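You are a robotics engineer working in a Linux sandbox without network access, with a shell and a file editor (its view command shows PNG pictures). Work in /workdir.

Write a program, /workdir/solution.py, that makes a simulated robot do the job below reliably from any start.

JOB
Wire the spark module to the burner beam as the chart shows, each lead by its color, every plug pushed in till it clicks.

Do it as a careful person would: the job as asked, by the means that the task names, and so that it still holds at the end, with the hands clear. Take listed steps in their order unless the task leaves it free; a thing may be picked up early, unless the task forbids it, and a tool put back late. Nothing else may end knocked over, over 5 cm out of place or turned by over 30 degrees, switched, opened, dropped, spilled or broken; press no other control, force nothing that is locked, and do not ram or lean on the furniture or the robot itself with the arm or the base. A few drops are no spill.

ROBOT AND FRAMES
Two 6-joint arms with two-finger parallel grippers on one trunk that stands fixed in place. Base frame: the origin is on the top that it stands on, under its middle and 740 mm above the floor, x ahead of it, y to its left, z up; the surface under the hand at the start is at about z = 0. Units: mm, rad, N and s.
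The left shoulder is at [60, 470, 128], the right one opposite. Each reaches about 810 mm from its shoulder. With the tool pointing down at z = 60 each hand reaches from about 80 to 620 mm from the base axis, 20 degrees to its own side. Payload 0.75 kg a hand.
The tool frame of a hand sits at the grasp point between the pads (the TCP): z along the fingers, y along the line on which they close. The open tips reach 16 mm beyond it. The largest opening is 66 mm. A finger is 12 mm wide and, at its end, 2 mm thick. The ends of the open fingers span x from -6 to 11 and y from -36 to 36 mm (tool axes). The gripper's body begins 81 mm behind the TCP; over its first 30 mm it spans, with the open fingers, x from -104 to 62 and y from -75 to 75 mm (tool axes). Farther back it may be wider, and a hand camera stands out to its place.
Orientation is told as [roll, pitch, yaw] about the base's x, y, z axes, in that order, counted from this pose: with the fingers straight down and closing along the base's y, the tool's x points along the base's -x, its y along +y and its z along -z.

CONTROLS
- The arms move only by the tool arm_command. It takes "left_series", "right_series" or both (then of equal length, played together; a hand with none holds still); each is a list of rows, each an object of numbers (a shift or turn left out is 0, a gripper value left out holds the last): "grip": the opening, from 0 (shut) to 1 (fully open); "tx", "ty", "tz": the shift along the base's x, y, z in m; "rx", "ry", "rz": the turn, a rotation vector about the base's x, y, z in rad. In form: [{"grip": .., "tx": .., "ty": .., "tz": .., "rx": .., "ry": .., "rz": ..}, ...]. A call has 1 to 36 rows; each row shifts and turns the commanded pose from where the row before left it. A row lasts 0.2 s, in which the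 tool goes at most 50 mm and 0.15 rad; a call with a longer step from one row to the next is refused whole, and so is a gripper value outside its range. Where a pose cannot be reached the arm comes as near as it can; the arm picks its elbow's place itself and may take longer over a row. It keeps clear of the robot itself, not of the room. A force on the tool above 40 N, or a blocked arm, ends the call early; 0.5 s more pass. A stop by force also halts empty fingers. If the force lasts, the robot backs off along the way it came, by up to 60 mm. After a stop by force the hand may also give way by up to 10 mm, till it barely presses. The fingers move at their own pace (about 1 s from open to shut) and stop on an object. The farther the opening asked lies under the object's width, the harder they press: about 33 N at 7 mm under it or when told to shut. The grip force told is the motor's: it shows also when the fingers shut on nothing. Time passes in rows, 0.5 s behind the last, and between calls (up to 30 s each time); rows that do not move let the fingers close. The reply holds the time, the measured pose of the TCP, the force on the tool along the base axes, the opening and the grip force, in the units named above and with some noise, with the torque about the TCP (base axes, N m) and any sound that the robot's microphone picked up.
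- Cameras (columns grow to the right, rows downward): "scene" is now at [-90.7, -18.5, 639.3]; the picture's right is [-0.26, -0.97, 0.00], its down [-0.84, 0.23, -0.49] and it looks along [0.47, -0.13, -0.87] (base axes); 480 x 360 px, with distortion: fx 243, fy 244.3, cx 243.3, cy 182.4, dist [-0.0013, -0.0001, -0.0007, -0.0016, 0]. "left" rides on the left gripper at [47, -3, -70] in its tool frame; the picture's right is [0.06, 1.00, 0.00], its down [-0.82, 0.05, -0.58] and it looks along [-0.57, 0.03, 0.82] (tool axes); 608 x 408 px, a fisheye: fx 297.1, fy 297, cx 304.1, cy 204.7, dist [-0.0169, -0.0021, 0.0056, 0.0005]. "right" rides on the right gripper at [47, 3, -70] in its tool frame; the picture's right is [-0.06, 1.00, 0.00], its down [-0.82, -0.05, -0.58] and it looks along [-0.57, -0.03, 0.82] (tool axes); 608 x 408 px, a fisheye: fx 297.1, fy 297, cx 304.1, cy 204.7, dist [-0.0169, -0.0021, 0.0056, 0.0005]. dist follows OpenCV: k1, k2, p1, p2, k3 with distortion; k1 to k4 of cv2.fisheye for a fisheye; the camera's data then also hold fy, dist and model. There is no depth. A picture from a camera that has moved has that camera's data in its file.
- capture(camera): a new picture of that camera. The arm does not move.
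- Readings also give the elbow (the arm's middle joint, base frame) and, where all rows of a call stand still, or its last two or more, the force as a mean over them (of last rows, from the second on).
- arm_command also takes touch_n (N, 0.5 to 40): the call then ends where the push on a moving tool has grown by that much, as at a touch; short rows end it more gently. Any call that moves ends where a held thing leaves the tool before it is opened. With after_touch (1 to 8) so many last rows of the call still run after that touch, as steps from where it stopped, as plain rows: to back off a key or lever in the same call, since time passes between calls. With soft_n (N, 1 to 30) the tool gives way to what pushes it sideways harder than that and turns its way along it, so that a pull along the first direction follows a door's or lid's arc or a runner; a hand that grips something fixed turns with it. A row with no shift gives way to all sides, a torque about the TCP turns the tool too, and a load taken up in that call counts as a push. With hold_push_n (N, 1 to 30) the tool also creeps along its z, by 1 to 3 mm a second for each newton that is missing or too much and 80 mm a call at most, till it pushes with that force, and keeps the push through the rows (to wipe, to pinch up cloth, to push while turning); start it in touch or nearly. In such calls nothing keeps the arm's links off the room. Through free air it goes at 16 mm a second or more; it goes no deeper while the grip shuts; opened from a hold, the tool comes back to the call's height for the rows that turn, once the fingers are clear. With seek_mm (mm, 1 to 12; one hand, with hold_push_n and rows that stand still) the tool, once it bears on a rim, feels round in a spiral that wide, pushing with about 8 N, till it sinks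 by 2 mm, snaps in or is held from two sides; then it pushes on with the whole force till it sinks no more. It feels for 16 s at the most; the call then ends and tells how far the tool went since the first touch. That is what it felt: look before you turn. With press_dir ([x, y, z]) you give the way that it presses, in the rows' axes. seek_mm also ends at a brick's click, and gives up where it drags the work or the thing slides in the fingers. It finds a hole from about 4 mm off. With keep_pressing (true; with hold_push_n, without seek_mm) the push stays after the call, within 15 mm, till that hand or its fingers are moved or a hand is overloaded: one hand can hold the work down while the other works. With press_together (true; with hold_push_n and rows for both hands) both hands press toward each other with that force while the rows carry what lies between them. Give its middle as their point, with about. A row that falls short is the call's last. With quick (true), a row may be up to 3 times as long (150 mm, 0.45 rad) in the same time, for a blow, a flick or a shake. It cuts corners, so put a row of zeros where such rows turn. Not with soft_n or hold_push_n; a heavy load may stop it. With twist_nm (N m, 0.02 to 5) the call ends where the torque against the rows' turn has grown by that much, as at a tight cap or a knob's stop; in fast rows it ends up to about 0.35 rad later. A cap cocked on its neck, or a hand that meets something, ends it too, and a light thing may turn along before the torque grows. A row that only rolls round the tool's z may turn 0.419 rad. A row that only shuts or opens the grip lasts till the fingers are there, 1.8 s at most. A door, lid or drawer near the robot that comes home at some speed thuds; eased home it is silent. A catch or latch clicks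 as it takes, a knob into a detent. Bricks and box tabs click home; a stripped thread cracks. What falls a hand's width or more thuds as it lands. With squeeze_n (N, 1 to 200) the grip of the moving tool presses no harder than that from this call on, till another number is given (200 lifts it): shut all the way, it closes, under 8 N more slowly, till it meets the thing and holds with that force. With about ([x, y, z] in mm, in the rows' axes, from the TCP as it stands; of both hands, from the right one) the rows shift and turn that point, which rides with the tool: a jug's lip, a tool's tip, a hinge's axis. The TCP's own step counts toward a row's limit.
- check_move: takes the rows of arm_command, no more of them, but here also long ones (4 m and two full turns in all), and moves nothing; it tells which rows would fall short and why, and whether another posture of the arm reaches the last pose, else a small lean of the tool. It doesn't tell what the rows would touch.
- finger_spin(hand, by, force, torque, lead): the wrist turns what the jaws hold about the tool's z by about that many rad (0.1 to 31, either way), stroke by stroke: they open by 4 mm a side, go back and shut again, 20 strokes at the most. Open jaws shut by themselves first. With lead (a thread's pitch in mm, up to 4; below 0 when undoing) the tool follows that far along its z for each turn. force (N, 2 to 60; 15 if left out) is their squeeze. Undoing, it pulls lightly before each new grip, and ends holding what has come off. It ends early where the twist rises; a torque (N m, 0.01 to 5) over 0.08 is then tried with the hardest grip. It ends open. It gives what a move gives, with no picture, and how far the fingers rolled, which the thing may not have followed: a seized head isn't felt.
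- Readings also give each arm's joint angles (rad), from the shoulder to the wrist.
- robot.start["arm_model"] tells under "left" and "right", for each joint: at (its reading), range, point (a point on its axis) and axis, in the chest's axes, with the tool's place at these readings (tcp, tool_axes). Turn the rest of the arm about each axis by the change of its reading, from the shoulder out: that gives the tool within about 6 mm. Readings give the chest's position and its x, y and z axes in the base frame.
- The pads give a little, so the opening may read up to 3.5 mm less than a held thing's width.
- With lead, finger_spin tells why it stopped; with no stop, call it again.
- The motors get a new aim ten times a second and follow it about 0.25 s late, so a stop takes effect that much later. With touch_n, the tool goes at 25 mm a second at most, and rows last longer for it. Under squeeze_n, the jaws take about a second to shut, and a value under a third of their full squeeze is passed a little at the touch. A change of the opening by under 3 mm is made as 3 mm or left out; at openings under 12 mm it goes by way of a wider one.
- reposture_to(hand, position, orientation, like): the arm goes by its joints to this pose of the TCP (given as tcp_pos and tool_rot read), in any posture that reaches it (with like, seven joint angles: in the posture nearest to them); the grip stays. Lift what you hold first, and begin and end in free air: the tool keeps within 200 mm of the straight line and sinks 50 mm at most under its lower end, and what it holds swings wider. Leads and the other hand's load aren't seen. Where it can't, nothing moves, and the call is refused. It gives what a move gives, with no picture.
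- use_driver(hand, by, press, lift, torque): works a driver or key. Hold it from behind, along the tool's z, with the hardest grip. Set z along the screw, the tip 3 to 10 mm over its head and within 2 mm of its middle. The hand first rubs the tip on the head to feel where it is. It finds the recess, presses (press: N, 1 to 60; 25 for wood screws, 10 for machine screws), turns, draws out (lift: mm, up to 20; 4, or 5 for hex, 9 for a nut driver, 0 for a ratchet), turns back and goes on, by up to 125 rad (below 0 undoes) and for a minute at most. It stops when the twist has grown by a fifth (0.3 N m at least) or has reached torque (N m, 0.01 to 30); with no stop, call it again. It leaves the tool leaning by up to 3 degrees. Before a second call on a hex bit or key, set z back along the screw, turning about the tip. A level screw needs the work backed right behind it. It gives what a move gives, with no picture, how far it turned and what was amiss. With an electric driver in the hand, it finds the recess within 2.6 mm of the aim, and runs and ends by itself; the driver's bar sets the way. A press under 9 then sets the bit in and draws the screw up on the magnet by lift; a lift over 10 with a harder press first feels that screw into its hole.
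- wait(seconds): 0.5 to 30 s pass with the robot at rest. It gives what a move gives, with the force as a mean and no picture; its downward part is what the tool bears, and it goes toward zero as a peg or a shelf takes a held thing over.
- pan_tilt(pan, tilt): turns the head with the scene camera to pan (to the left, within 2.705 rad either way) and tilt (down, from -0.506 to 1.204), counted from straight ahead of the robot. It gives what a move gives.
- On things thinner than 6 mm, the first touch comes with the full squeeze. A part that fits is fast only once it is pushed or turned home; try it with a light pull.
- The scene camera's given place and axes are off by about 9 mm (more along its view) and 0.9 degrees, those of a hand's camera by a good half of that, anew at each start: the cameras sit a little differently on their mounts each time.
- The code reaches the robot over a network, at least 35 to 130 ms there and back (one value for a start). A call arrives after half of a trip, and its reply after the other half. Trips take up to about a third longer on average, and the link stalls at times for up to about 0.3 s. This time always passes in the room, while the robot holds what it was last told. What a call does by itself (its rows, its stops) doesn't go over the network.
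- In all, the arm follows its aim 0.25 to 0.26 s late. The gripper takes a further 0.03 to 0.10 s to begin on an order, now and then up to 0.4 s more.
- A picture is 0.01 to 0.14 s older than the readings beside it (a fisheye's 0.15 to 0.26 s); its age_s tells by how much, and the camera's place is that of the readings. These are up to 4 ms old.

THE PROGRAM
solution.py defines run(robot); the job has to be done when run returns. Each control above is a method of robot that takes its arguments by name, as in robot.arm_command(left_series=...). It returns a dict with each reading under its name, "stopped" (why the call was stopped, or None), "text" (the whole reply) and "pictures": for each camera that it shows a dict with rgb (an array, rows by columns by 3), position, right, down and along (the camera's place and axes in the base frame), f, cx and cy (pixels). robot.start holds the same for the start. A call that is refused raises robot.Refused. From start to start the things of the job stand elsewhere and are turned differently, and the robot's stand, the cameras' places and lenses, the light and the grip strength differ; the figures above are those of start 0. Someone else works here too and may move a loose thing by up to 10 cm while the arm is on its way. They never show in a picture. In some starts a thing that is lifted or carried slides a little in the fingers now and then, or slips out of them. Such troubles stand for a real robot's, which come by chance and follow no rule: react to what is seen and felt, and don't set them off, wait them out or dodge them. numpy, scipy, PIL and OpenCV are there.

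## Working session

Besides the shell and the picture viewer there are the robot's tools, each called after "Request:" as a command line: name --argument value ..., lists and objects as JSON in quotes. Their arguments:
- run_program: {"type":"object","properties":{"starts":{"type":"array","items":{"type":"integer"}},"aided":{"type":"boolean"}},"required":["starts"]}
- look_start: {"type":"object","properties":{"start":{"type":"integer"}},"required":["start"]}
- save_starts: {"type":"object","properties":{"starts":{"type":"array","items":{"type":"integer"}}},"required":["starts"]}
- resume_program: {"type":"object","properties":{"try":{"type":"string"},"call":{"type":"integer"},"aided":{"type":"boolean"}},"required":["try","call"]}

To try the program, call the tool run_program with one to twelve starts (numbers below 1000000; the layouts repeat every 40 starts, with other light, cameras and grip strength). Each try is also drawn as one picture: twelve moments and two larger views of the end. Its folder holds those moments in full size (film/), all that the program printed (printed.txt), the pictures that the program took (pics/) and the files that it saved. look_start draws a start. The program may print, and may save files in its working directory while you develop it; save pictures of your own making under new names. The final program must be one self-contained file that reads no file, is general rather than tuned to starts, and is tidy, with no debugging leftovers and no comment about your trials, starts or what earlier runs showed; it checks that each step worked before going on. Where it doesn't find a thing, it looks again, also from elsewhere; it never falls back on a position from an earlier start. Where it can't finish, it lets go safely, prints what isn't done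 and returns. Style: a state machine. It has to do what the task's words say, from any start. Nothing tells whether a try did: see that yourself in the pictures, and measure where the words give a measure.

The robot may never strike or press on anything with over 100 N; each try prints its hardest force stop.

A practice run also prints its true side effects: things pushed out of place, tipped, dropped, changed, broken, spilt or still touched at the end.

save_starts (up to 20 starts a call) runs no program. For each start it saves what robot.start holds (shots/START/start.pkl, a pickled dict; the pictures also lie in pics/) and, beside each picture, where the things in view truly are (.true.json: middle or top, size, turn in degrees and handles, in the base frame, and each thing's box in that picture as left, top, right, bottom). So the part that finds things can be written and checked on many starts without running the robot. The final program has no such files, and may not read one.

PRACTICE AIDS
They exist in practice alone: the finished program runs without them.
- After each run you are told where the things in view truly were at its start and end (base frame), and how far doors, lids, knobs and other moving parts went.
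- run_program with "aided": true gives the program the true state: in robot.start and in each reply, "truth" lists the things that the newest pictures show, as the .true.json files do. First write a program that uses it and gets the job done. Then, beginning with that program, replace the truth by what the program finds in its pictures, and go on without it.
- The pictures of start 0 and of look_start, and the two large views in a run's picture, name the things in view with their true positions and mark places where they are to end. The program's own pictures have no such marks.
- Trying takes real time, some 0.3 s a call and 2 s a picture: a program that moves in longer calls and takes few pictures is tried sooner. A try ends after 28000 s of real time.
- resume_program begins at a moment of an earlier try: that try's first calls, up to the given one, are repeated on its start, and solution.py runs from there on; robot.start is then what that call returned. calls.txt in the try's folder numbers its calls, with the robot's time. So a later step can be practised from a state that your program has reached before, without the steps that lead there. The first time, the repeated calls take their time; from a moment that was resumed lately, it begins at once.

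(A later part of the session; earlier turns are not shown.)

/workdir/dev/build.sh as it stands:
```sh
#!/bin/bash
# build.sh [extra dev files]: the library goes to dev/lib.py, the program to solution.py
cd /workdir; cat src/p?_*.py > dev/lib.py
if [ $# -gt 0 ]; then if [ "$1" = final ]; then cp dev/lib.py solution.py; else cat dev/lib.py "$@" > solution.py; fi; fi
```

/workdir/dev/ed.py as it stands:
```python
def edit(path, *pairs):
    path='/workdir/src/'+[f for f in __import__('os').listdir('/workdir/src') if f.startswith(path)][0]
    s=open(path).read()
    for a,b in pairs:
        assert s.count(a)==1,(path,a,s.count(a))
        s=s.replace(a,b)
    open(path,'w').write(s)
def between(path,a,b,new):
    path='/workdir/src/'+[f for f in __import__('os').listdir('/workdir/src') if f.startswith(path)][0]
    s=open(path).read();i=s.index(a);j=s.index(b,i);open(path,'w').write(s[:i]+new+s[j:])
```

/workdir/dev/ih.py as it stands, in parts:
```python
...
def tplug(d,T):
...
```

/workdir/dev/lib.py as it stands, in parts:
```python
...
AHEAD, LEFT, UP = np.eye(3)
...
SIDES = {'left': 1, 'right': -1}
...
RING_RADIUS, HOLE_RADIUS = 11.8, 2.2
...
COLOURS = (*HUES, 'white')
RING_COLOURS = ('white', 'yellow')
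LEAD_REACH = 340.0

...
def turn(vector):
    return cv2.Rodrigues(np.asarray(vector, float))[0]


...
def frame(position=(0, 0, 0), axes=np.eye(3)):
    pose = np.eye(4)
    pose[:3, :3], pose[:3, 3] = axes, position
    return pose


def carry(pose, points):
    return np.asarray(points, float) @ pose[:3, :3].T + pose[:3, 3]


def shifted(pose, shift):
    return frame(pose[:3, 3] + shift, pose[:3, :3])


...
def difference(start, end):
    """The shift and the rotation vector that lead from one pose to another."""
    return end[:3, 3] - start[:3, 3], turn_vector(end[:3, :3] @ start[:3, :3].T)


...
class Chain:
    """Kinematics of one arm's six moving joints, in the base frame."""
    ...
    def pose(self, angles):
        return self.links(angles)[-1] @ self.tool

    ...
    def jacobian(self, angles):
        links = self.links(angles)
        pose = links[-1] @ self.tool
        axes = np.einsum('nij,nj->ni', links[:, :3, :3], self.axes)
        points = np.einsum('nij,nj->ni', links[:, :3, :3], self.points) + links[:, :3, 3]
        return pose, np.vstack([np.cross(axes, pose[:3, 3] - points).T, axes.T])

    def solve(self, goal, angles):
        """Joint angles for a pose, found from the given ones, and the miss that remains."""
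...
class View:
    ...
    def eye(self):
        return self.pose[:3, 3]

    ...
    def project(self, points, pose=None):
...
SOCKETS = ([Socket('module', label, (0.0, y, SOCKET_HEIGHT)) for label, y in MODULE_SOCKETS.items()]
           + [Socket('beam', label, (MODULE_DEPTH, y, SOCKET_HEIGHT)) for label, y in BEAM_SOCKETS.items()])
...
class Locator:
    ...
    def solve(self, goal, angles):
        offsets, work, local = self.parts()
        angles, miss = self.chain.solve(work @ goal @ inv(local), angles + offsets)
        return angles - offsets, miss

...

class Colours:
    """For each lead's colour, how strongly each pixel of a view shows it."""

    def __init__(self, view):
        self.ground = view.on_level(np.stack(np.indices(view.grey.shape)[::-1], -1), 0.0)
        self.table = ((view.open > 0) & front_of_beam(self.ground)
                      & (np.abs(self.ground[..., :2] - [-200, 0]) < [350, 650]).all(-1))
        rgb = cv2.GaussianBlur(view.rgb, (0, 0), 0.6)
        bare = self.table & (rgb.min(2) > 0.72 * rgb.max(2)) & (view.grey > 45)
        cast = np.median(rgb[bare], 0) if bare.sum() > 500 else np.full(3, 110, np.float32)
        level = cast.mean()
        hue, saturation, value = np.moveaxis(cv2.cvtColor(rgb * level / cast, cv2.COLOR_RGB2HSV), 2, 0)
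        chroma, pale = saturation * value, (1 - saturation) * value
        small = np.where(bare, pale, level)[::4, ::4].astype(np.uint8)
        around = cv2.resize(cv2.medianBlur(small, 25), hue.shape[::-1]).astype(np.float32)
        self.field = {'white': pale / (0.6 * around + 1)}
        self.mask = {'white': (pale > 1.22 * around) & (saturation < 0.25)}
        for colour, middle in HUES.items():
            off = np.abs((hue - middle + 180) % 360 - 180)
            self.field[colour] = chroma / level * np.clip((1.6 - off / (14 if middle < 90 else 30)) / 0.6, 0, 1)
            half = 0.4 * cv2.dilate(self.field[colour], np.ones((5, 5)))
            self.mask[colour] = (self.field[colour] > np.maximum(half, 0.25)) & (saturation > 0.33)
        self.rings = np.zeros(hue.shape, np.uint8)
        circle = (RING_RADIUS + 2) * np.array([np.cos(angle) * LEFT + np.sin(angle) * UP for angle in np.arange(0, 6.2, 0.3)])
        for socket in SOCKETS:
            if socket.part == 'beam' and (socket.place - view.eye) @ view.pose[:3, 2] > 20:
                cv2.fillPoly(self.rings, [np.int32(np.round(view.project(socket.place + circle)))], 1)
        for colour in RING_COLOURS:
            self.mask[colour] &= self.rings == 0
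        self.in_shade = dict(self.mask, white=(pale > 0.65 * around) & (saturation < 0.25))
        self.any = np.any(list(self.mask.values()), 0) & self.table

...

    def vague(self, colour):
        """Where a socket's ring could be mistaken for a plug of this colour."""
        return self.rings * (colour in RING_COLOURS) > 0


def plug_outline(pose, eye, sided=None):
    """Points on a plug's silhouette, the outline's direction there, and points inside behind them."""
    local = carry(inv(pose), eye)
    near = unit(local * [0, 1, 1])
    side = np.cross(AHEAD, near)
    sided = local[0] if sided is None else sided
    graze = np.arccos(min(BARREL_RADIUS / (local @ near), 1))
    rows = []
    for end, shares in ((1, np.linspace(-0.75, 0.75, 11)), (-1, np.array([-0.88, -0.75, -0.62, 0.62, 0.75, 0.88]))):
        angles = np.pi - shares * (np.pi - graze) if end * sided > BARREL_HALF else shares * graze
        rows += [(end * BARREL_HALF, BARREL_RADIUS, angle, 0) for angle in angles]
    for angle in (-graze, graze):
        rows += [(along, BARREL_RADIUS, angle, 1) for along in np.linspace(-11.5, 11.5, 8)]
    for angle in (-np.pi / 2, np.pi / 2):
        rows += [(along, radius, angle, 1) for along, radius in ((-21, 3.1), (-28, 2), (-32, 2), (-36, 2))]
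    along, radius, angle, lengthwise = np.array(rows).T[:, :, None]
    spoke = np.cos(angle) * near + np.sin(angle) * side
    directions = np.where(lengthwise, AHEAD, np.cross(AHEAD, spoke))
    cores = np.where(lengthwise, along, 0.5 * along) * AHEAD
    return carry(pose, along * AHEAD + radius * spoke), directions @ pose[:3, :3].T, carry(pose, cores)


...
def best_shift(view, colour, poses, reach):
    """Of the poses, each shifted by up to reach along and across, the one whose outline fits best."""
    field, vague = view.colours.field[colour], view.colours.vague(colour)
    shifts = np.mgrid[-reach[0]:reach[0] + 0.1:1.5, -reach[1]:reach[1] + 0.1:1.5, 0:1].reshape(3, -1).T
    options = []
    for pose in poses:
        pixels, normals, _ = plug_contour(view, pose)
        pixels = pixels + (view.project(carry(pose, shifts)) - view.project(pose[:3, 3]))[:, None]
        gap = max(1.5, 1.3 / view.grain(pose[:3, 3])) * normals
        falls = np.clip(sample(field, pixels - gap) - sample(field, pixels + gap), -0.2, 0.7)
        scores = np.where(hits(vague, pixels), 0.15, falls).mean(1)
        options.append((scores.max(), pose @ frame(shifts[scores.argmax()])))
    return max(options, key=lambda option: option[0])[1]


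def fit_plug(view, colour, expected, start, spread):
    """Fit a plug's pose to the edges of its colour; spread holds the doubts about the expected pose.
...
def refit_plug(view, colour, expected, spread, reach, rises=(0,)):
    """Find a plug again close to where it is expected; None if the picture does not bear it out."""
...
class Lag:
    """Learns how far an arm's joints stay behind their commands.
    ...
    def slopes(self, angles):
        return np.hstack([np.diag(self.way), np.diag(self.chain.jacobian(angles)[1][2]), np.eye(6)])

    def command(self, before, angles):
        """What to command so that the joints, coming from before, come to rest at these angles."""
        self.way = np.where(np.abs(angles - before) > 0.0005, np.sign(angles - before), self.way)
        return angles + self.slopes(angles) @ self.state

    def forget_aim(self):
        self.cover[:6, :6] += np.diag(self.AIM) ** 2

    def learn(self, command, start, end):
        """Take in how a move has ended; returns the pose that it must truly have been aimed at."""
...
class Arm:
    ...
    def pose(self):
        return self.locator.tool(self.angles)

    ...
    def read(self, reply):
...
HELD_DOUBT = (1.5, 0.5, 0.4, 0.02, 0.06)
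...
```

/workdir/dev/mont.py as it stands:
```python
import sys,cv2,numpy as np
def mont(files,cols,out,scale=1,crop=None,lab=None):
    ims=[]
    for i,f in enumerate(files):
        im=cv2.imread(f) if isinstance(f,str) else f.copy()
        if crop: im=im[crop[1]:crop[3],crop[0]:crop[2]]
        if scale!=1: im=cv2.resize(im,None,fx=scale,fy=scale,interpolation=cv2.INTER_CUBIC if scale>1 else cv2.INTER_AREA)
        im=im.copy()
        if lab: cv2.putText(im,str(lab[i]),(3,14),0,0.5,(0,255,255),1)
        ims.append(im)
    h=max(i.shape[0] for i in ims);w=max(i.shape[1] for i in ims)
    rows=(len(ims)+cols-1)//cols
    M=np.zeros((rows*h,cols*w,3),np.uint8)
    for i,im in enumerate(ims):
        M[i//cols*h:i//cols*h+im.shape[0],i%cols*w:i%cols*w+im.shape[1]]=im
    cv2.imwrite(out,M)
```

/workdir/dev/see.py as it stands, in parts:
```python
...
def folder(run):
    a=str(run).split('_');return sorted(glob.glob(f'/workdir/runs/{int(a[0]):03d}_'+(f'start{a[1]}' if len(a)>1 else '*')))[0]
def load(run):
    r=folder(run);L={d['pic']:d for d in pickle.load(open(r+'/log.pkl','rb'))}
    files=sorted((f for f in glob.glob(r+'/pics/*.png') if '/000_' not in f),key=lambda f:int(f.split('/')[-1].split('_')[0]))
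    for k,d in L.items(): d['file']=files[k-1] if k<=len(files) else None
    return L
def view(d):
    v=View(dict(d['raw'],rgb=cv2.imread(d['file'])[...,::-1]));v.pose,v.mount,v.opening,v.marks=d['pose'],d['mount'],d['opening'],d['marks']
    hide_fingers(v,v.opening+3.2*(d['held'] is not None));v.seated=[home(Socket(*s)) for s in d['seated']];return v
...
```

```bash
cd /workdir/dev; cat > pu.py <<'E'
import sys,re,glob
for run in sys.argv[1:]:
    a=run.split('_');t=open(glob.glob(f'/workdir/runs/{int(a[0]):03d}_start{a[1]}')[0]+'/trace.txt').read()
    print(run)
    for m in re.finditer(r'^PUSH (\w+).*?\n(.*?)^(?=[A-Z])',t,re.S|re.M):
        out=[]
        for l in m.group(2).splitlines():
            g=re.search(r'mv \[(.*?)\] err \[(.*?)\].*F \[(.*?)\] w (\S+) (\S*) st',l)
            if g and g.group(5):
                p,e,f=[[float(x) for x in g.group(i).split()] for i in(1,2,3)];out.append(f"{p[0]+e[0]:.1f}@{f[0]:.0f}")
            elif 'HEARD' in l: out.append('*')
            elif 'STOP' in l: out.append('STOP')
        gap=re.search(r'gap (.*)',t[m.end():m.end()+2500]) if t[m.end():].startswith('RELEASE') else None
        print('  ',m.group(1),l.split()[1] if 0 else '',' '.join(out),'|',gap and gap.group(1))
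E
python pu.py 14_1 14_2 14_3 14_4 | cut -c1-170
```

```text
14_1
   red  7.4@-15 11.1@-17 12.4@-19 * 16.9@-22 | red ('beam', '1') -0.0
   red  -25.4@-13 -20.4@-13 -18.6@-18 -18.0@-19 -17.3@-16 * -12.8@-26 | red ('module', 'B') -0.4
   white  -24.5@-12 -20.3@-14 -19.1@-18 * -14.5@-22 | white ('module', 'C') -0.3
   white  10.4@-4 14.5@-13 16.6@-21 18.3@-14 * 20.1@-17 | white ('beam', '4') 0.5
   blue  7.7@-12 11.6@-13 13.3@-19 13.9@-22 * 17.0@-17 | blue ('beam', '3') 0.4
   blue  -29.6@-11 -25.9@-10 -23.8@-13 -22.3@-16 -22.0@-18 * -18.4@-21 | blue ('module', 'D') -0.5
   yellow  0.5@-7 4.7@-22 4.7@-22 5.8@-24 * 11.5@-32 | yellow ('beam', '2') -0.4
   yellow  -23.2@-14 -19.2@-15 -17.4@-21 -16.6@-23 * -12.5@-24 | yellow ('module', 'A') -0.4
   green  7.9@-11 12.2@-17 13.1@-20 * 17.9@-22 | green ('beam', 'GND') -0.4
   green  -24.1@-11 -20.4@-15 -18.7@-20 -18.5@-20 * -14.0@-21 | green ('module', 'GND') -0.4
14_2
   red  7.4@-14 11.1@-13 12.5@-15 * 16.0@-20 | red ('beam', '1') -0.1
   red  -23.3@-13 -19.4@-19 -19.0@-21 -18.0@-20 * -13.8@-25 | red ('module', 'B') -0.4
   white  10.4@4 12.6@-17 15.5@-17 17.0@-19 17.4@-22 18.1@-27 * 19.9@-10 | white ('beam', '4') 1.1
   white  -21.8@-18 -17.0@-16 -15.8@-22 * -12.5@-2 | white ('module', 'C') -0.7
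   blue  7.0@-13 11.0@-14 12.9@-21 13.9@-23 * 17.7@-20 | blue ('beam', '3') -0.3
   blue  -25.9@-10 -22.0@-11 -20.7@-12 -19.4@-17 * -15.2@-22 | blue ('module', 'D') -0.4
   green  -4.5@-16 -1.7@-14 0.6@-10 3.5@-17 3.8@-21 4.4@-15 * 8.0@-14 | green ('beam', 'GND') -0.1
   green  -24.3@-12 -20.7@-14 -18.8@-21 -18.0@-23 * -14.3@-18 | green ('module', 'GND') -0.8
   yellow  7.8@-15 11.4@-9 12.5@-13 * 17.1@-17 | yellow ('beam', '2') -0.4
   yellow  -23.3@-10 -18.0@-15 -16.4@-16 -16.2@-1 * -11.9@-10 | yellow ('module', 'A') -0.3
14_3
   red  3.9@-14 7.8@-10 10.3@-17 11.4@-22 * 15.6@-23 | red ('beam', '1') -0.1
   red  -22.6@-16 -18.4@-19 -17.2@-20 * -12.9@-27 | red ('module', 'B') -0.1
   white  -29.4@-10 -25.5@-13 -23.4@-13 -22.3@-16 * -18.0@-21 | white ('module', 'C') -0.6
   white  4.7@-12 7.0@-12 7.7@-9 9.4@-20 9.7@-16 10.3@-18 * 15.5@-25 | white ('beam', '4') -0.2
   blue  5.1@-17 8.0@-15 11.3@-12 12.4@-19 * 17.5@-18 | blue ('beam', '3') -0.6
   blue  -25.3@-11 -21.4@-14 -20.0@-18 * -15.6@-9 | blue ('module', 'D') 0.4
   green  8.0@-10 11.3@-12 13.1@-16 14.4@-21 * 19.0@-18 | green ('beam', 'GND') -0.2
   green  -24.5@-9 -21.5@-12 -20.2@-16 * -15.5@-16 | green ('module', 'GND') 0.3
   yellow  3.3@-7 5.2@-16 6.8@-17 9.5@-18 9.9@-11 10.3@-19 11.6@-15 | None
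   yellow  2.9@-20 7.3@-14 9.0@-9 9.8@-20 10.7@-22 12.5@-29 | None
   yellow  2.2@-24 2.3@-26 | None
   yellow  3.1@-19 6.7@-15 9.5@-20 10.3@-24 10.8@-21 12.4@-37 12.6@-22 | None
   yellow  4.7@-15 6.7@-16 8.9@-13 9.5@-23 10.4@-14 11.0@-21 | None
   yellow  2.5@-18 2.7@-22 | None
   yellow  2.3@-23 2.3@-12 | None
   yellow  6.0@-14 11.0@-15 13.2@-25 * 17.6@-19 | yellow ('beam', '2') -0.3
   yellow  -23.4@-7 -19.6@-10 -17.8@-8 -17.2@-25 * -13.1@-6 | yellow ('module', 'A') -0.2
14_4
   red  7.6@-14 11.4@-13 13.0@-21 13.5@-22 * 17.6@-20 | red ('beam', '1') 0.5
   red  -21.1@-14 -18.3@-16 * -14.5@-7 | red ('module', 'B') 0.1
   white  11.0@-15 14.9@-17 16.4@-24 * 19.3@-29 | white ('beam', '4') 1.0
   white  -22.4@-18 -18.4@-12 -18.0@-17 -16.4@-16 * -12.5@-19 | white ('module', 'C') -0.3
   blue  -29.4@-9 -24.9@-13 -23.7@-16 -22.4@-21 * -18.0@-26 | blue ('module', 'D') -0.5
   yellow  0.1@-20 0.1@-24 | None
   yellow  3.3@-8 5.9@-17 8.5@-15 9.5@-17 11.5@-30 13.8@-24 * 14.7@-23 | yellow ('beam', '2') 1.0
   yellow  -28.7@-13 -25.6@-12 -22.1@-19 -20.9@-18 -20.4@-19 * -17.5@-7 | yellow ('module', 'A') 0.6
   green  11.1@-8 13.5@-16 14.1@-16 * 18.9@-23 | green ('beam', 'GND') -0.1
   green  -27.8@-10 -21.7@-12 -20.3@-15 * -16.3@-11 | green ('module', 'GND') -0.1
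   blue  2.6@-12 7.0@-11 7.9@-15 * 14.0@-19 | blue ('beam', '3') -0.6
```

```bash
cd /workdir/dev; python - <<'E'
from ed import *
edit('p0',("RING_COLOURS = ('white', 'yellow')\n",""))
between('p3',"        self.rings = np.zeros(hue.shape, np.uint8)","        self.in_shade","""        self.vague = {colour: ring_patches(view, colour) for colour in COLOURS}
        for colour in COLOURS:
            self.mask[colour] &= ~self.vague[colour]
""")
between('p3',"\n    def vague(self, colour):","\n\ndef plug_outline","")
edit('p3',("class Colours:\n",'''def ring_patches(view, colour):
    """The pixels where a ring round a beam socket could be mistaken for a plug of this colour."""
    patches = np.zeros(view.grey.shape, np.uint8)
    circle = (RING_RADIUS + 2) * np.array([np.cos(angle) * LEFT + np.sin(angle) * UP for angle in np.arange(0, 6.2, 0.3)])
    for socket in SOCKETS:
        alike = colour == 'white' or (colour, socket.label) == ('yellow', 'GND')
        if alike and socket.part == 'beam' and (socket.place - view.eye) @ view.pose[:3, 2] > 20:
            cv2.fillPoly(patches, [np.int32(np.round(view.project(socket.place + circle)))], 1)
    return patches > 0


class Colours:
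'''))
s=open('/workdir/src/p3_leads.py').read().replace('.vague(colour)','.vague[colour]');open('/workdir/src/p3_leads.py','w').write(s)
E
./build.sh; cat > ih2.py <<'E'
from ih import *
import lib
V={'old':(None,.06),'t02':((1.5,.5,.4,.01,.02),.06),'t03':((1.5,.5,.4,.01,.03),.06),'t01':((1.5,.5,.4,.01,.01),.06),'t02z':((1.5,.3,.25,.01,.02),.06)}
E={k:[] for k in V}
for run in sys.argv[1:]:
    L=load(run);prev=None
    for k,d in L.items():
        if not(d['state'] in('align','push') and d['fits']): continue
        c,e,r,a=d['fits'][0];v=view(d);hand=v.pose@inv(v.mount)
        if prev!=k-1: ref={n:inv(hand)@e for n in V};cnt=0
        prev=k;cnt+=1
        if cnt>6: continue
        t=tplug(d,e);line=[]
        for n,(tight,_) in V.items():
            ex=hand@ref[n];p=refit_plug(v,c,ex,HELD_DOUBT,(9,0),(0,-.2,.2))
            if p is None: line.append('NONE');continue
            if tight and abs((inv(ex)@p)[2,0])<.11: p=fit_plug(v,c,ex,p,tight)[0]
            h=inv(hand)@p;s,w=difference(ref[n],h)
            if np.linalg.norm(s)>1.5 or np.linalg.norm(w)>.08: ref[n]=h
            if t: er=np.degrees(np.arcsin(p[2,0]))-t[2];dz=carry(p,[1.25,0,0])[2]-t[0][2];E[n].append((er,dz));line.append(f'{er:.1f},{dz:.1f}')
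        if t and max(abs(E[n][-1][0]) for n in V)>2.5: print(run,k,c,line)
for n in V:
    e=np.array(E[n]);tip=e[:,1]+25*np.radians(e[:,0]);print(n,len(e),'rise %.2f %.2f dz %.2f %.2f tip %.2f %.2f'%(e[:,0].mean(),e[:,0].std(),e[:,1].mean(),e[:,1].std(),tip.mean(),tip.std()))
E
time python ih2.py 14_1 14_2 14_3 14_4
```

```text
14_1 74 yellow ['4.3,1.2', '2.4,1.6', '3.2,1.4', '1.0,1.9', '3.2,1.0']
14_1 75 yellow ['4.7,1.8', '3.3,2.3', '3.9,2.1', '1.9,2.8', '4.4,1.6']
14_1 76 yellow ['4.1,1.6', '2.7,2.0', '3.3,1.8', '1.4,2.5', '3.8,1.3']
14_1 77 yellow ['4.4,1.0', '2.3,1.7', '3.4,1.3', '-0.1,2.5', '3.6,0.8']
14_2 42 white ['-5.2,0.3', '-2.3,0.5', '-3.0,0.5', '-1.8,0.5', '-2.4,0.3']
14_3 65 white ['-3.5,0.0', '-1.1,0.4', '-1.7,0.3', '-0.6,0.4', '-1.4,0.1']
14_3 66 white ['-4.2,0.6', '-0.9,1.0', '-1.8,0.9', '-0.2,1.1', '-1.1,0.7']
14_4 154 blue ['3.2,0.6', '2.3,0.9', '2.8,0.8', '1.3,1.3', '3.1,0.6']
14_4 155 blue ['3.4,0.6', '2.4,1.0', '3.0,0.8', '1.3,1.4', '3.3,0.6']
14_4 156 blue ['3.1,0.6', '2.0,1.1', '2.6,0.8', '0.9,1.5', '2.9,0.6']
14_4 169 yellow ['4.6,0.6', '2.6,1.1', '3.5,0.8', '1.2,1.4', '3.4,0.5']
14_4 170 yellow ['4.0,1.4', '3.3,1.8', '3.8,1.6', '2.0,2.4', '4.4,1.1']
14_4 171 yellow ['2.6,1.7', '2.2,2.1', '2.6,1.8', '1.4,2.7', '3.5,1.3']
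14_4 172 yellow ['2.8,2.4', '2.6,2.7', '2.7,2.6', '1.8,3.4', '3.8,1.8']
14_4 173 yellow ['2.7,2.4', '3.7,2.0', '2.5,2.6', '2.4,2.8', '5.0,1.1']
14_4 174 yellow ['0.4,2.1', '2.5,1.4', '0.7,2.2', '2.0,2.0', '3.9,0.6']
14_4 193 yellow ['-5.7,1.3', '-5.5,1.2', '-5.7,1.3', '-4.9,1.0', '-5.1,1.0']
old 149 rise 0.26 1.48 dz 1.15 0.83 tip 1.26 1.13
t02 149 rise 0.12 1.13 dz 1.22 0.85 tip 1.28 1.05
t03 149 rise 0.19 1.24 dz 1.19 0.84 tip 1.28 1.07
t01 149 rise -0.15 0.91 dz 1.32 0.91 tip 1.26 1.04
t02z 149 rise 0.32 1.37 dz 1.09 0.87 tip 1.23 1.04
real	1m42.683s
user	1m40.966s
sys	0m1.901s
```

```bash
cd /workdir/dev; cat > m4.py <<'E'
from see import *
import lib
for run in sys.argv[1:]:
    M,start=pickle.load(open(folder(run)+'/moves.pkl','rb'))
    lags={s:Lag(Chain(start,s)) for s in SIDES};out=[]
    for m in M:
        lag=lags[m['side']];lag.way=m['way0'].copy()
        if m['k'].get('push') is not None: continue
        for b,a in zip([m['start']]+m['path'],m['path']): cmd=lag.command(b,a)
        end=m['end'];keep=np.r_[np.ones(18),np.full(6,np.exp(-np.linalg.norm(end-m['start'])-.03))]
        st=lag.state*keep[6:];cov=lag.cover*np.outer(keep,keep)+np.diag((1-keep**2)*np.r_[np.zeros(18),lag.REST]**2)
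        pose,J=lag.chain.jacobian(end);sur=cmd-end-lag.slopes(end)@st
        tel=(np.abs(end-m['start'])>.002)|(sur*lag.way>0)
        H=np.hstack([inv(J)@block_diag(np.eye(3),pose[:3,:3]),lag.slopes(end)])[tel]
        S=H@cov@H.T+np.diag(lag.SCATTER[tel]**2);chi=sur[tel]@inv(S)@sur[tel]/max(tel.sum(),1)
        out.append((chi,m['n'],m['state'],np.round(pose[:3,3]-lag.chain.pose(m['path'][-1])[:3,3],1),m['force']))
        lag.learn(cmd,m['start'],end)
    c=np.array([o[0] for o in out]);print(run,len(c),np.percentile(c,[50,75,90,95,99]))
    for o in out:
        if o[0]>9: print('   %.0f'%o[0],*o[1:])
E
python m4.py 14_1 14_3 14_4
```

```text
14_1 181 [0.8 1.4 2.5 3.2 8.8]
   9 232 release [-0.2 -1.1 -6.9] [13.2 19.3 -0.3]
   15 298 uncover [ 9.  -5.8  3.1] [10.5 -4.   5.8]
14_3 232 [ 1.5  2.4  4.   6.7 29.4]
   21 101 reach [ 3.5 -3.5 10.6] [-1.7 -3.5 16.7]
   18 103 reach [ 3.9 -4.8  3.2] [ -8.4 -15.7   9. ]
   22 105 reach [ 4.  -3.9  8.9] [-1.7 -8.9 21.5]
   11 107 reach [ 4.2 -4.6  3.3] [ -9.6 -21.2  14.2]
   25 109 reach [ 4.1 -3.9  9.1] [ -2.4 -12.4  24.7]
   46 112 recover [-10.3  13.5 -18.4] [ 0.2 -1.4 -5.9]
   46 119 reach [ 2.   0.4 18.8] [-12.5  -9.3  26.7]
   32 121 reach [ 2.2 -0.9 11.8] [-12.  -10.6  25.2]
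   11 186 release [ 0.   0.1 -0.1] [-11.1  -5.    6.5]
   13 504 release [-0.  -0.2  0.2] [-1.2 -0.3  5.5]
14_4 339 [   3.7   13.7  194.1  764.  1155.7]
   12 14 calibrate [ 1.4 -4.8  1.7] [  5.9 -13.4   1.8]
   10 139 locate [ 0.5 -5.5 -1.9] [ 7.7 12.5  1.4]
   9 159 locate [2.3 0.5 1.3] [-0.5 -1.9  2.8]
   602 190 recover [ -1.1  -5.4 -16.8] [ 2.6  4.6 -5.2]
   29 191 locate [-0.2  0.8 -3.3] [ 6.2  2.6 -0.4]
   89 195 locate [-4.4  2.6 -7.2] [ -8.9 -10.8  -5.5]
   83 197 locate [  1.7  -1.2 -12.3] [-3.7 -9.6 -3.4]
   27 199 locate [2.9 2.2 5.1] [8.  2.9 1.5]
   42 209 locate [ 1.6  1.2 -6.9] [-7.4 -5.9 -2.2]
   19 211 locate [ 0.8 -0.2  4.6] [6.6 5.8 1.2]
   11 213 locate [4.6 2.  0.8] [-6.3 -2.3 -4.5]
   42 219 locate [-0.7 -0.  -2.6] [-1.5 -8.4 -3.3]
   46 221 locate [-0.7 -4.9 -1.7] [-8.5  1.6 -3.8]
   43 223 locate [-0.3 -1.9  7.3] [ 8.1 -1.2  2.6]
   179 225 reach [-16.8   4.7 -13.2] [ -5.2 -13.3  -0.5]
   153 227 reach [-1.2 -3.  -9.9] [ -7.8 -14.9  -0.3]
   47 229 reach [0.  3.2 4.8] [ 0.4 -0.3 15.5]
   100 231 reach [-0.3  1.4  0.4] [ -8.6 -13.5  10.2]
   66 233 reach [-0.6  3.   6.7] [ -9.1 -12.9  17.8]
   68 235 reach [-0.5  1.8  0.3] [ -9.4 -15.5  15.2]
   13 237 reach [0.8 3.5 6.4] [-5.3 -6.4 22. ]
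   1096 240 recover [ -0.7  -5.1 -35.1] [ 0.7  1.1 -5.8]
   128 241 locate [ 8.3  5.4 -3.6] [ 5.6  2.4 -0.9]
   460 245 locate [-5.   5.1 -9. ] [-8.6 -9.7 -3.8]
   243 247 locate [ 1.8  3.2 -6. ] [ -5.3 -11.9  -3.5]
   143 249 locate [4.3 0.8 0. ] [ 4.9  2.8 -1.6]
   13 250 locate [ 2.7 -1.9  4.4] [-10.3   9.4  -6. ]
   180 259 locate [ 0.4  7.  -3.1] [-8.  -5.6 -4. ]
   147 261 locate [ 0.7  5.6 -0.6] [6.9 5.9 0.8]
   141 263 locate [11.1 -2.8 -2. ] [-8.1 -0.8 -5.9]
   199 267 locate [ 0.7  8.8 -1.4] [-0.7 -7.  -2. ]
   149 269 locate [ 4.4 -1.7  1.6] [-7.3 -1.  -6. ]
   170 273 locate [ 3.8  3.9 -3. ] [-8.4  0.9 -2.2]
   165 275 locate [3.1 1.4 1.8] [8.4 0.  0.8]
   350 277 uncover [-10.4   9.2 -13.2] [ -6.3 -11.7  -2.3]
   334 280 recover [  3.8   0.5 -20.7] [ 7.3 10.4  1.6]
   115 281 locate [2.9 6.3 7.6] [ 1.8  1.8 -5.7]
   366 285 locate [-4.9  3.9 -5.2] [-8.7 -9.6 -3.7]
   230 287 locate [ 3.8  0.5 -6.4] [ -4.2 -12.   -4.8]
   147 289 locate [ 6.1  0.7 -1.6] [8.  3.3 1.1]
   23 290 locate [-3.8  3.3 -3.6] [-10.3  10.3  -5.4]
   187 299 locate [-1.2  4.7 -5.1] [-8.  -6.2 -3.3]
   113 301 locate [ 1.8  3.7 -1.3] [7.4 6.7 0.6]
   85 303 locate [8.5 0.8 1. ] [-7.  -1.7 -4.9]
   193 309 locate [-3.5  6.2 -2.2] [-0.6 -7.3 -2.3]
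   152 311 locate [ 6.1 -2.8 -6.7] [-8.5  1.5 -3.7]
   175 313 locate [ 5.1 -0.3  3.7] [ 7.  -0.4  2.2]
   570 315 reach [-15.3   2.5 -17.6] [ -4.7 -12.7   1.2]
   761 317 reach [ -4.6  -2.3 -12.9] [ -8.3 -15.2   2.1]
   493 319 reach [-3.6 12.8  8.7] [-0.9  8.8 23.5]
   399 321 reach [ 1.9  5.8 -1.1] [-0.7  9.7 12. ]
   448 323 reach [ 7.   0.5 -0.8] [2.9 3.1 7.5]
   362 325 reach [ 8.5  2.2 -9.1] [-0.5 -7.4  8.7]
   306 327 reach [ 5.3  4.8 -3.3] [ 4.2 -2.9 13. ]
   1037 330 recover [-13.9   9.4 -32.5] [ 0.6 -0.5 -7.6]
   232 331 locate [ 3.3 16.8 12. ] [ 0.6  2.3 -5.8]
   1232 335 reach [ -8.6   5.  -14.5] [ -3.7 -14.7   1. ]
   1339 337 reach [  4.3  -3.4 -16.4] [ -7.6 -14.7   3. ]
   1087 339 reach [ 4.6 -0.1  0.3] [-7.3 -1.6 23.5]
   1268 341 reach [ 4.9 -1.  -5.6] [-12.6 -16.   17.5]
   1162 343 reach [ 5.5 -0.8  0.1] [-15.5 -21.   24. ]
   1022 345 reach [ 5.4 -1.1 -5.9] [-13.3 -15.4  22.4]
   938 347 reach [ 5.4 -0.7  0.2] [-16.2 -20.   28.5]
   895 350 recover [  8.7 -12.7 -57.1] [-0.2 -0.5 -5.9]
   793 351 locate [ -2.3   5.1 -22.1] [ 0.7  2.4 -4.9]
   1004 353 reach [  6.8  -5.2 -26.1] [ -6.6 -14.2   1. ]
   1145 355 reach [  8.6  -6.5 -16.3] [ -4.2 -14.    5.1]
   792 357 reach [ 8.3 -4.1  0. ] [-4.7 -4.3 27.3]
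   1017 359 reach [ 8.1 -4.5 -5.6] [ -9.  -18.1  20.5]
   818 361 reach [ 8.4 -4.2  0.4] [-12.5 -24.9  26. ]
   870 363 reach [ 8.3 -4.2 -5.6] [-11.3 -24.7  25.5]
   265 367 recover [  1.9  -3.5 -38.9] [ 0.2 -1.3 -4.9]
   100 368 locate [-1.2 14.5 -3.8] [-0.8  0.8 -5.8]
   38 370 uncover [7.2 6.3 9.1] [11.  16.3  2.2]
   36 373 uncover [-4.8 -1.6  0.1] [0.8 1.7 4.5]
   14 382 reach [-1.1 -2.1 -4.1] [1.  2.9 5. ]
   26 410 plan [-1.  -3.6 -6.1] [ -5.7 -11.3  -5. ]
   15 412 reach [1.3 0.1 1.2] [-8.8 -6.9  0. ]
   12 429 reach [-3.9 -6.   3.5] [7.7 3.7 2.6]
   9 458 locate [ 3.1 -4.6  4.5] [7.8 6.  2.6]
   17 461 locate [-3.7 -2.2 -5.8] [-8.9 12.1 -4.8]
   10 470 align [-2.9 -0.5 -1.7] [-9.3  9.9  1.3]
   155 500 recover [ 29.9 -23.2   6.2] [ 21.1 -19.9   1.1]
   153 501 recover [ 24.7 -22.    7.4] [ 23.7 -20.7   7.2]
   136 503 recover [-28.6  29.7  -1.7] [-0.7 -0.3 -5.6]
   40 504 locate [-18.3  17.    1.3] [ 0.5  2.4 -4.7]
   29 506 reach [-11.5   0.4   3.1] [8.2 3.4 2.5]
   21 509 reach [-0.9  1.2 -2.1] [-11.5  20.4   0.6]
   15 536 reach [ 5.6  1.8 -1.3] [ 0.  -2.5  4.9]
   25 550 reach [-3.   6.4 -8. ] [ -3.7 -18.4  -0.9]
   13 558 reach [-1.7 -0.9  0.3] [ 2.1 11.  10.5]
   30 561 align [0.2 1.9 2.9] [-7.2 -5.5  2.2]
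   19 578 locate [-1.3  4.2  4.2] [ 1.4  1.  -6.3]
   17 582 reach [ 9.2 -2.2 -3.6] [2.5 2.4 4.1]
   13 610 locate [-6.7  0.7  4.9] [8.1 3.3 2.3]
   15 618 uncover [-1.1  0.5 -1.2] [1.3 1.9 4.5]
   12 647 align [-0.1 -1.6 -0.3] [-8.5 -3.9  2.1]
```

```bash
cd /workdir/dev; grep -E "^   #(17[0-9]|18[0-9]|19[0-9]) . mv|^   #(18[0-9]) grip" ../runs/014_start4/trace.txt | cut -c1-150;  grep -E "^   #(9[5-9]|10[0-9]|11[0-9]|12[0-3]) . mv" ../runs/014_start3/trace.txt | cut -c1-150; python - <<'E'
from see import *
M,start=pickle.load(open(folder('14_4')+'/moves.pkl','rb'))
ch=Chain(start,'right')
for m in M:
    if 170<m['n']<200 and m['side']=='right':
        print(m['n'],m['state'],'aim-end',m['aim'][:3,3]-ch.pose(m['end'])[:3,3],'goal-end',ch.pose(m['path'][-1])[:3,3]-ch.pose(m['end'])[:3,3],m['way'],(m['end']-m['start'])*1000)
E
```

```text
   #170 l mv [-180.7  438.2  229.2] err [-1.6  1.5  0.8] rot [-0.2 -0.2  0.2] F [ 9.2 -2.6  3.1] w 65.9  st 0.00
   #171 r mv [-230.3 -440.   180. ] err [2.5 0.5 0.7] rot [-0.1 -0.7  0.3] F [7.8 0.  3.7] w 65.9  st 0.00
   #173 r mv [-100.3 -440.   180. ] err [ 1.2  0.6 -0.2] rot [0.  0.7 0.1] F [-8.8  0.2 -4.5] w 65.9  st 0.00
   #175 r mv [-106.6   82.    72.3] err [-2.8  1.6  5.7] rot [ 0.5  0.2 -0.1] F [ -6.5 -14.2  -0.9] w 43.9  st 0.00
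   #177 r mv [-108.2   81.    40.5] err [ 1.4 -1.1  0.8] rot [-0.2 -0.3  0.1] F [ -8.6 -15.1  -0.7] w 20.9  st 0.14
   #179 r mv [-108.7   80.6   24. ] err [1.6 3.1 5.8] rot [ 0.8 -0.4 -0.4] F [ 4.   9.4 11. ] w 21.2  st 0.12
   #181 r mv [-107.9   81.4   28.6] err [ 1.2 -0.9  1.3] rot [ 0.1 -0.  -0.2] F [ -7.8 -15.3   2.1] w 20.9  st 0.26
   #183 r mv [-108.5   79.1   22.3] err [1.9 2.1 7.1] rot [ 0.7 -0.4  0.1] F [ 9.5 13.9  6.9] w 20.9  st 0.20
   #185 r mv [-108.    79.6   28.2] err [1.5 1.2 1.3] rot [ 0.2 -0.5 -0.2] F [ -7.2 -14.8   6. ] w 20.9  st 0.23
   #187 r mv [-108.2   79.5   22.4] err [1.8 2.6 7.3] rot [ 0.9 -0.7  0. ] F [ 5.  10.6 18.5] w 20.9  st 0.20
   #189 grip 24.0 -> 24.1 sq 0.0
   #190 r mv [-105.8   81.8   80. ] err [ -1.   -5.3 -16.9] rot [ 1.1 -0.8  0. ] F [ 2.6  4.6 -5.2] w 24.1  st 0.15
   #191 r mv [-178.8 -339.6  228.8] err [-0.3  1.  -3.2] rot [ 1.5 -0.3  0.1] F [ 6.2  2.6 -0.4] w 24.1  st 0.00
   #192 l mv [-135.6  152.5  180. ] err [-0.1  0.7  0.1] rot [ 0.2  0.1 -0.2] F [-10.1  12.1  -6.4] w 65.9  st 0.00
   #194 l mv [-180.7  438.1  229.3] err [ 2.1  0.8 -1.4] rot [-0.2 -0.2  0.1] F [10.4 -3.5  4. ] w 65.9  st 0.00
   #195 r mv [-100.3  -70.   180. ] err [-4.4  2.6 -7.3] rot [-0.4 -1.5  0. ] F [ -8.9 -10.8  -5.5] w 65.9  st 0.00
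   #197 r mv [-230.3    0.   180. ] err [  1.9  -1.2 -12.3] rot [-0.5 -1.4 -0.2] F [-3.7 -9.6 -3.4] w 65.9  st 0.00
   #199 r mv [-178.8 -339.6  228.7] err [2.8 2.1 5.4] rot [ 2.3 -0.9 -0.4] F [8.  2.9 1.5] w 65.9  st 0.00
   #95 r mv [ -65.  -155.9  180. ] err [ 1.4  2.1 -1.5] rot [-0.1  0.4  0.5] F [-0.9 -0.4 -6.3] w 66.1  st 0.00
   #97 r mv [ -11.6 -119.    74.8] err [0.7 1.3 0.5] rot [ 0.2  0.1 -0.1] F [-8.9 -9.1 -1.5] w 43.9  st 0.00
   #99 r mv [ -11.2 -119.1   36.1] err [ 1.5 -2.6 -0.3] rot [ 0.  -0.1 -0.3] F [-4.5 -4.6  2.2] w 26.8  st 0.00
   #101 r mv [ -11.1 -119.1   18.7] err [ 3.6 -3.6 10.3] rot [ 0.4 -1.1 -1.4] F [-1.7 -3.5 16.7] w 25.4  st 0.00
   #103 r mv [ -11.5 -119.2   25. ] err [ 3.9 -4.8  3.2] rot [ 0.2 -0.9 -1.3] F [ -8.4 -15.7   9. ] w 25.6  st 0.00
   #105 r mv [ -11.6 -119.3   19. ] err [ 4.1 -3.9  8.9] rot [ 0.5 -0.9 -1.4] F [-1.7 -8.9 21.5] w 24.5  st 0.00
   #107 r mv [ -11.6 -119.3   24.9] err [ 4.2 -4.6  3.3] rot [ 0.1 -0.5 -1.1] F [ -9.6 -21.2  14.2] w 24.8  st 0.00
   #109 r mv [ -11.5 -119.4   18.9] err [ 4.2 -4.   9.2] rot [ 0.4 -0.6 -1.2] F [ -2.4 -12.4  24.7] w 24.1  st 0.00
   #112 r mv [  -7.3 -123.4   80. ] err [-10.5  13.7 -18.9] rot [-0.9  2.1  3. ] F [ 0.2 -1.4 -5.9] w 23.6  st 0.00
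   #113 r mv [ -65.  -155.6  180. ] err [-1.5  2.9 -6. ] rot [-0.2  0.2  1. ] F [-11.4  -6.6  -5.2] w 66.1  st 0.00
   #115 r mv [ -10.1 -118.7   72. ] err [-0.1 -0.6 -0.6] rot [ 0.1  0.3 -0.3] F [-8.5 -8.7 -0.1] w 43.9  st 0.00
   #117 r mv [ -14.5 -117.4   36.2] err [ 0.9 -0.3  4.9] rot [ 0.1 -0.7 -0.3] F [-2.4 -4.6  7.2] w 26.3  st 0.00
   #119 r mv [ -14.5 -117.5   18.8] err [ 2.   0.4 18.8] rot [ 0.8 -1.5 -1. ] F [-12.5  -9.3  26.7] w 23.9  st 0.00
   #121 r mv [ -14.6 -117.3   24.7] err [ 2.2 -0.9 11.9] rot [ 0.9 -1.  -0.8] F [-12.  -10.6  25.2] w 24.5  st 0.00
171 locate aim-end [-1.9  0.2  6.5] goal-end [-2.5 -0.5 -0.7] [-1. -1.  1. -1. -1. -1.] [-389.1 -208.6  312.9   -0.5 -123.9 -389.6]
173 locate aim-end [0.8 0.9 3.1] goal-end [-1.2 -0.6  0.2] [ 1.  1. -1. -1.  1.  1.] [  33.9  449.1 -401.8    0.8  -21.5   36.3]
175 reach aim-end [2.4 1.8 6.5] goal-end [ 2.8 -1.5 -5.7] [ 1.  1. -1. -1.  1.  1.] [1166.   736.1 -668.1 -383.5 -429.5  964.5]
177 reach aim-end [2.9 1.5 5.5] goal-end [-1.3  1.2 -0.8] [-1.  1. -1.  1.  1. -1.] [ -47.   132.  -166.7  169.6  157.7 -135. ]
179 reach aim-end [ 0.9 -2.8 -3.9] goal-end [-1.6 -3.  -5.8] [-1.  1.  1.  1. -1.  1.] [  1.   17.5   6.7   6.4 -33.4  15.6]
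181 reach aim-end [1.3 0.8 1.5] goal-end [-1.2  1.  -1.3] [-1.  1. -1.  1.  1. -1.] [-13.5  32.7 -72.8  40.6  88.9 -32.2]
183 reach aim-end [-1.3  1.7 13.2] goal-end [-1.9 -2.1 -7.1] [ 1. -1.  1. -1. -1.  1.] [  4.  -13.7  31.1 -13.2 -35.7  14. ]
185 reach aim-end [-0.8 -1.4 -2.6] goal-end [-1.5 -1.2 -1.4] [-1.  1. -1.  1.  1. -1.] [ -0.3   9.1 -18.9   1.7  21.6  -2.8]
187 reach aim-end [ -2.5  -4.7 -13. ] goal-end [-1.8 -2.6 -7.3] [-1.  1.  1.  1. -1. -1.] [ -0.5  -9.   18.    2.5 -24.5  -3.6]
190 recover aim-end [ 1.8  5.3 33.5] goal-end [ 1.1  5.4 16.8] [-1. -1. -1.  1.  1. -1.] [ -2.4 -72.3  27.1  -0.3  21.3  -6.7]
191 locate aim-end [-3.4 -0.1  2.7] goal-end [ 0.2 -0.8  3.3] [-1. -1.  1.  1.  1. -1.] [ -752.3 -1081.3   940.3   203.5   363.4  -462.4]
195 locate aim-end [1.1 2.1 0.6] goal-end [ 4.4 -2.6  7.2] [ 1.  1. -1. -1.  1.  1.] [ 535.8  748.  -757.5  -42.1    9.4  541.8]
197 locate aim-end [-1.   4.3  7.4] goal-end [-1.7  1.2 12.3] [ 1.  1. -1.  1.  1.  1.] [295.6 -50.2  95.6   1.8 -37.4 300.9]
199 locate aim-end [-4.1 -0.8  3. ] goal-end [-2.9 -2.2 -5.1] [-1. -1.  1.  1.  1. -1.] [-839.6 -695.9  632.1   51.8   42.7 -841.9]
```

```bash
cd /workdir/dev; cat > m5.py <<'E'
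from see import *
import lib
def rows(run):
    M,start=pickle.load(open(folder(run)+'/moves.pkl','rb'))
    lags={s:OldLag(Chain(start,s)) for s in SIDES};out={s:[] for s in SIDES};last={s:None for s in SIDES}
    for m in M:
        s=m['side'];lag=lags[s];lag.way=m['way0'].copy()
        reset=last[s] is not None and np.abs(last[s]-m['aim0']).max()>1e-6
        if reset: lag.forget_aim()
        last[s]=m['aim']
        for b,a in zip([m['start']]+m['path'],m['path']): cmd=lag.command(b,a)
        push=m['k'].get('push') is not None
        C=m['aim'] if push else lag.chain.pose(cmd)
        if not push: lag.learn(cmd,m['start'],m['end'])
        out[s].append(dict(m,step=difference(m['aim0'],C),reset=reset,push=push))
    return out,start
OldLag=Lag
class New(Lag):
    G,Q,QO=12,0.002,0.1
    def __init__(s,c):
        super().__init__(c);s.first=s.cover.copy()
    def learn(self, command, start, end):
        keep = np.r_[np.ones(18), np.full(6, np.exp(-np.linalg.norm(end - start) - 0.03))]
        self.state *= keep[6:]
        self.cover = self.cover * np.outer(keep, keep) + (1 - keep ** 2+self.Q) * self.first
        pose, jacobian = self.chain.jacobian(end)
        surprise = command - end - self.slopes(end) @ self.state
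        telling = (np.abs(end - start) > 0.002) | (surprise * self.way > 0)
        self.err=jacobian[:3]@(surprise*telling)
        slopes = np.hstack([inv(jacobian) @ block_diag(np.eye(3), pose[:3, :3]), self.slopes(end)])[telling]
        trust=inv(slopes @ self.cover @ slopes.T + np.diag(self.SCATTER[telling] ** 2))
        odd=max(surprise[telling]@trust@surprise[telling]/self.G,1)
        gain = self.cover @ slopes.T @ trust/odd**self.P
        change = gain @ np.clip(surprise[telling], -0.03, 0.03)
        self.state += change[6:]
        self.cover -= gain @ slopes @ self.cover
        self.cover = (self.cover + self.cover.T) / 2+self.QO*min(odd-1,3)*self.first
        return shifted(self.chain.pose(command), -change[:3]) @ frame(axes=turn(-change[3:6]))
D={r:rows(r) for r in ('14_1','14_2','14_3','14_4')}
for G,Q,QO,P in ((1e9,0,0,1),(12,0,0,2),(12,.002,.03,2),(20,.002,.03,2),(20,.001,.01,2),(20,.001,.01,1),(30,.001,.02,2),(20,.005,.03,2),(20,.001,.1,2)):
    New.G,New.Q,New.QO,New.P=G,Q,QO,P;line=''
    for r,(out,start) in D.items():
        e=[];al=[]
        for s,M in out.items():
            lag=New(Chain(start,s));aim=M[0]['aim0']
            for m in M:
                if m['reset']: aim=m['aim0'];lag.forget_aim()
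                aim=frame(aim[:3,3]+m['step'][0],turn(m['step'][1])@aim[:3,:3]);lag.way=m['way']
                if m['push']: continue
                aim=lag.learn(lag.chain.solve(aim,m['end'])[0],m['start'],m['end'])
                z=carry(inv(m['work']),lag.chain.pose(m['end'])[:3,3])[2]
                if z>60: e.append(np.linalg.norm(lag.err))
                if m['state']=='align' and z<60: al.append(np.linalg.norm(lag.err[1:]))
        line+=' | %.1f %.1f %.1f al %.2f %.2f'%(*np.percentile(e,[50,95,100]),*np.percentile(al,[50,90]))
    print(G,Q,QO,P,line)
E
time python m5.py
```

```text
1000000000.0 0 0 1  | 1.7 4.1 7.0 al 0.64 1.46 | 2.7 6.1 13.6 al 1.29 3.65 | 2.2 5.4 20.9 al 1.01 2.37 | 3.7 9.6 38.8 al 1.70 3.31
12 0 0 2  | 1.6 4.8 7.5 al 0.71 1.43 | 3.0 6.0 13.6 al 1.17 3.52 | 2.0 5.1 9.9 al 1.14 2.17 | 3.6 11.3 39.0 al 1.99 10.36
12 0.002 0.03 2  | 1.6 4.7 6.8 al 0.79 1.40 | 3.1 6.8 13.6 al 1.29 4.07 | 2.2 4.9 9.8 al 1.11 2.19 | 3.4 7.2 39.1 al 1.36 3.65
20 0.002 0.03 2  | 1.6 4.5 6.9 al 0.76 1.44 | 2.8 6.7 13.6 al 1.40 3.93 | 2.1 5.3 9.8 al 1.06 2.24 | 3.3 7.3 39.0 al 1.37 2.75
20 0.001 0.01 2  | 1.6 4.6 7.0 al 0.73 1.45 | 2.8 6.6 13.6 al 1.41 3.66 | 2.1 5.2 9.8 al 1.06 2.25 | 3.3 7.2 39.0 al 1.36 3.64
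20 0.001 0.01 1  | 1.6 4.1 7.0 al 0.73 1.45 | 2.7 6.5 13.6 al 1.49 4.11 | 2.2 5.4 14.0 al 1.05 2.26 | 3.2 7.9 38.9 al 1.37 3.10
30 0.001 0.02 2  | 1.6 4.4 7.0 al 0.73 1.45 | 2.7 6.4 13.6 al 1.48 4.02 | 2.1 5.3 10.2 al 1.05 2.25 | 3.3 7.7 38.9 al 1.50 3.07
20 0.005 0.03 2  | 1.6 4.4 6.9 al 0.77 1.43 | 2.8 6.6 13.6 al 1.33 4.00 | 2.1 5.2 9.9 al 1.12 2.24 | 3.3 7.8 39.0 al 1.44 3.00
20 0.001 0.1 2  | 1.6 4.6 7.0 al 0.73 1.45 | 2.8 7.3 13.6 al 1.50 7.23 | 2.2 6.3 22.2 al 1.04 2.31 | 3.3 8.3 39.1 al 1.32 3.16
real	0m58.007s
user	0m58.092s
sys	0m0.100s
```

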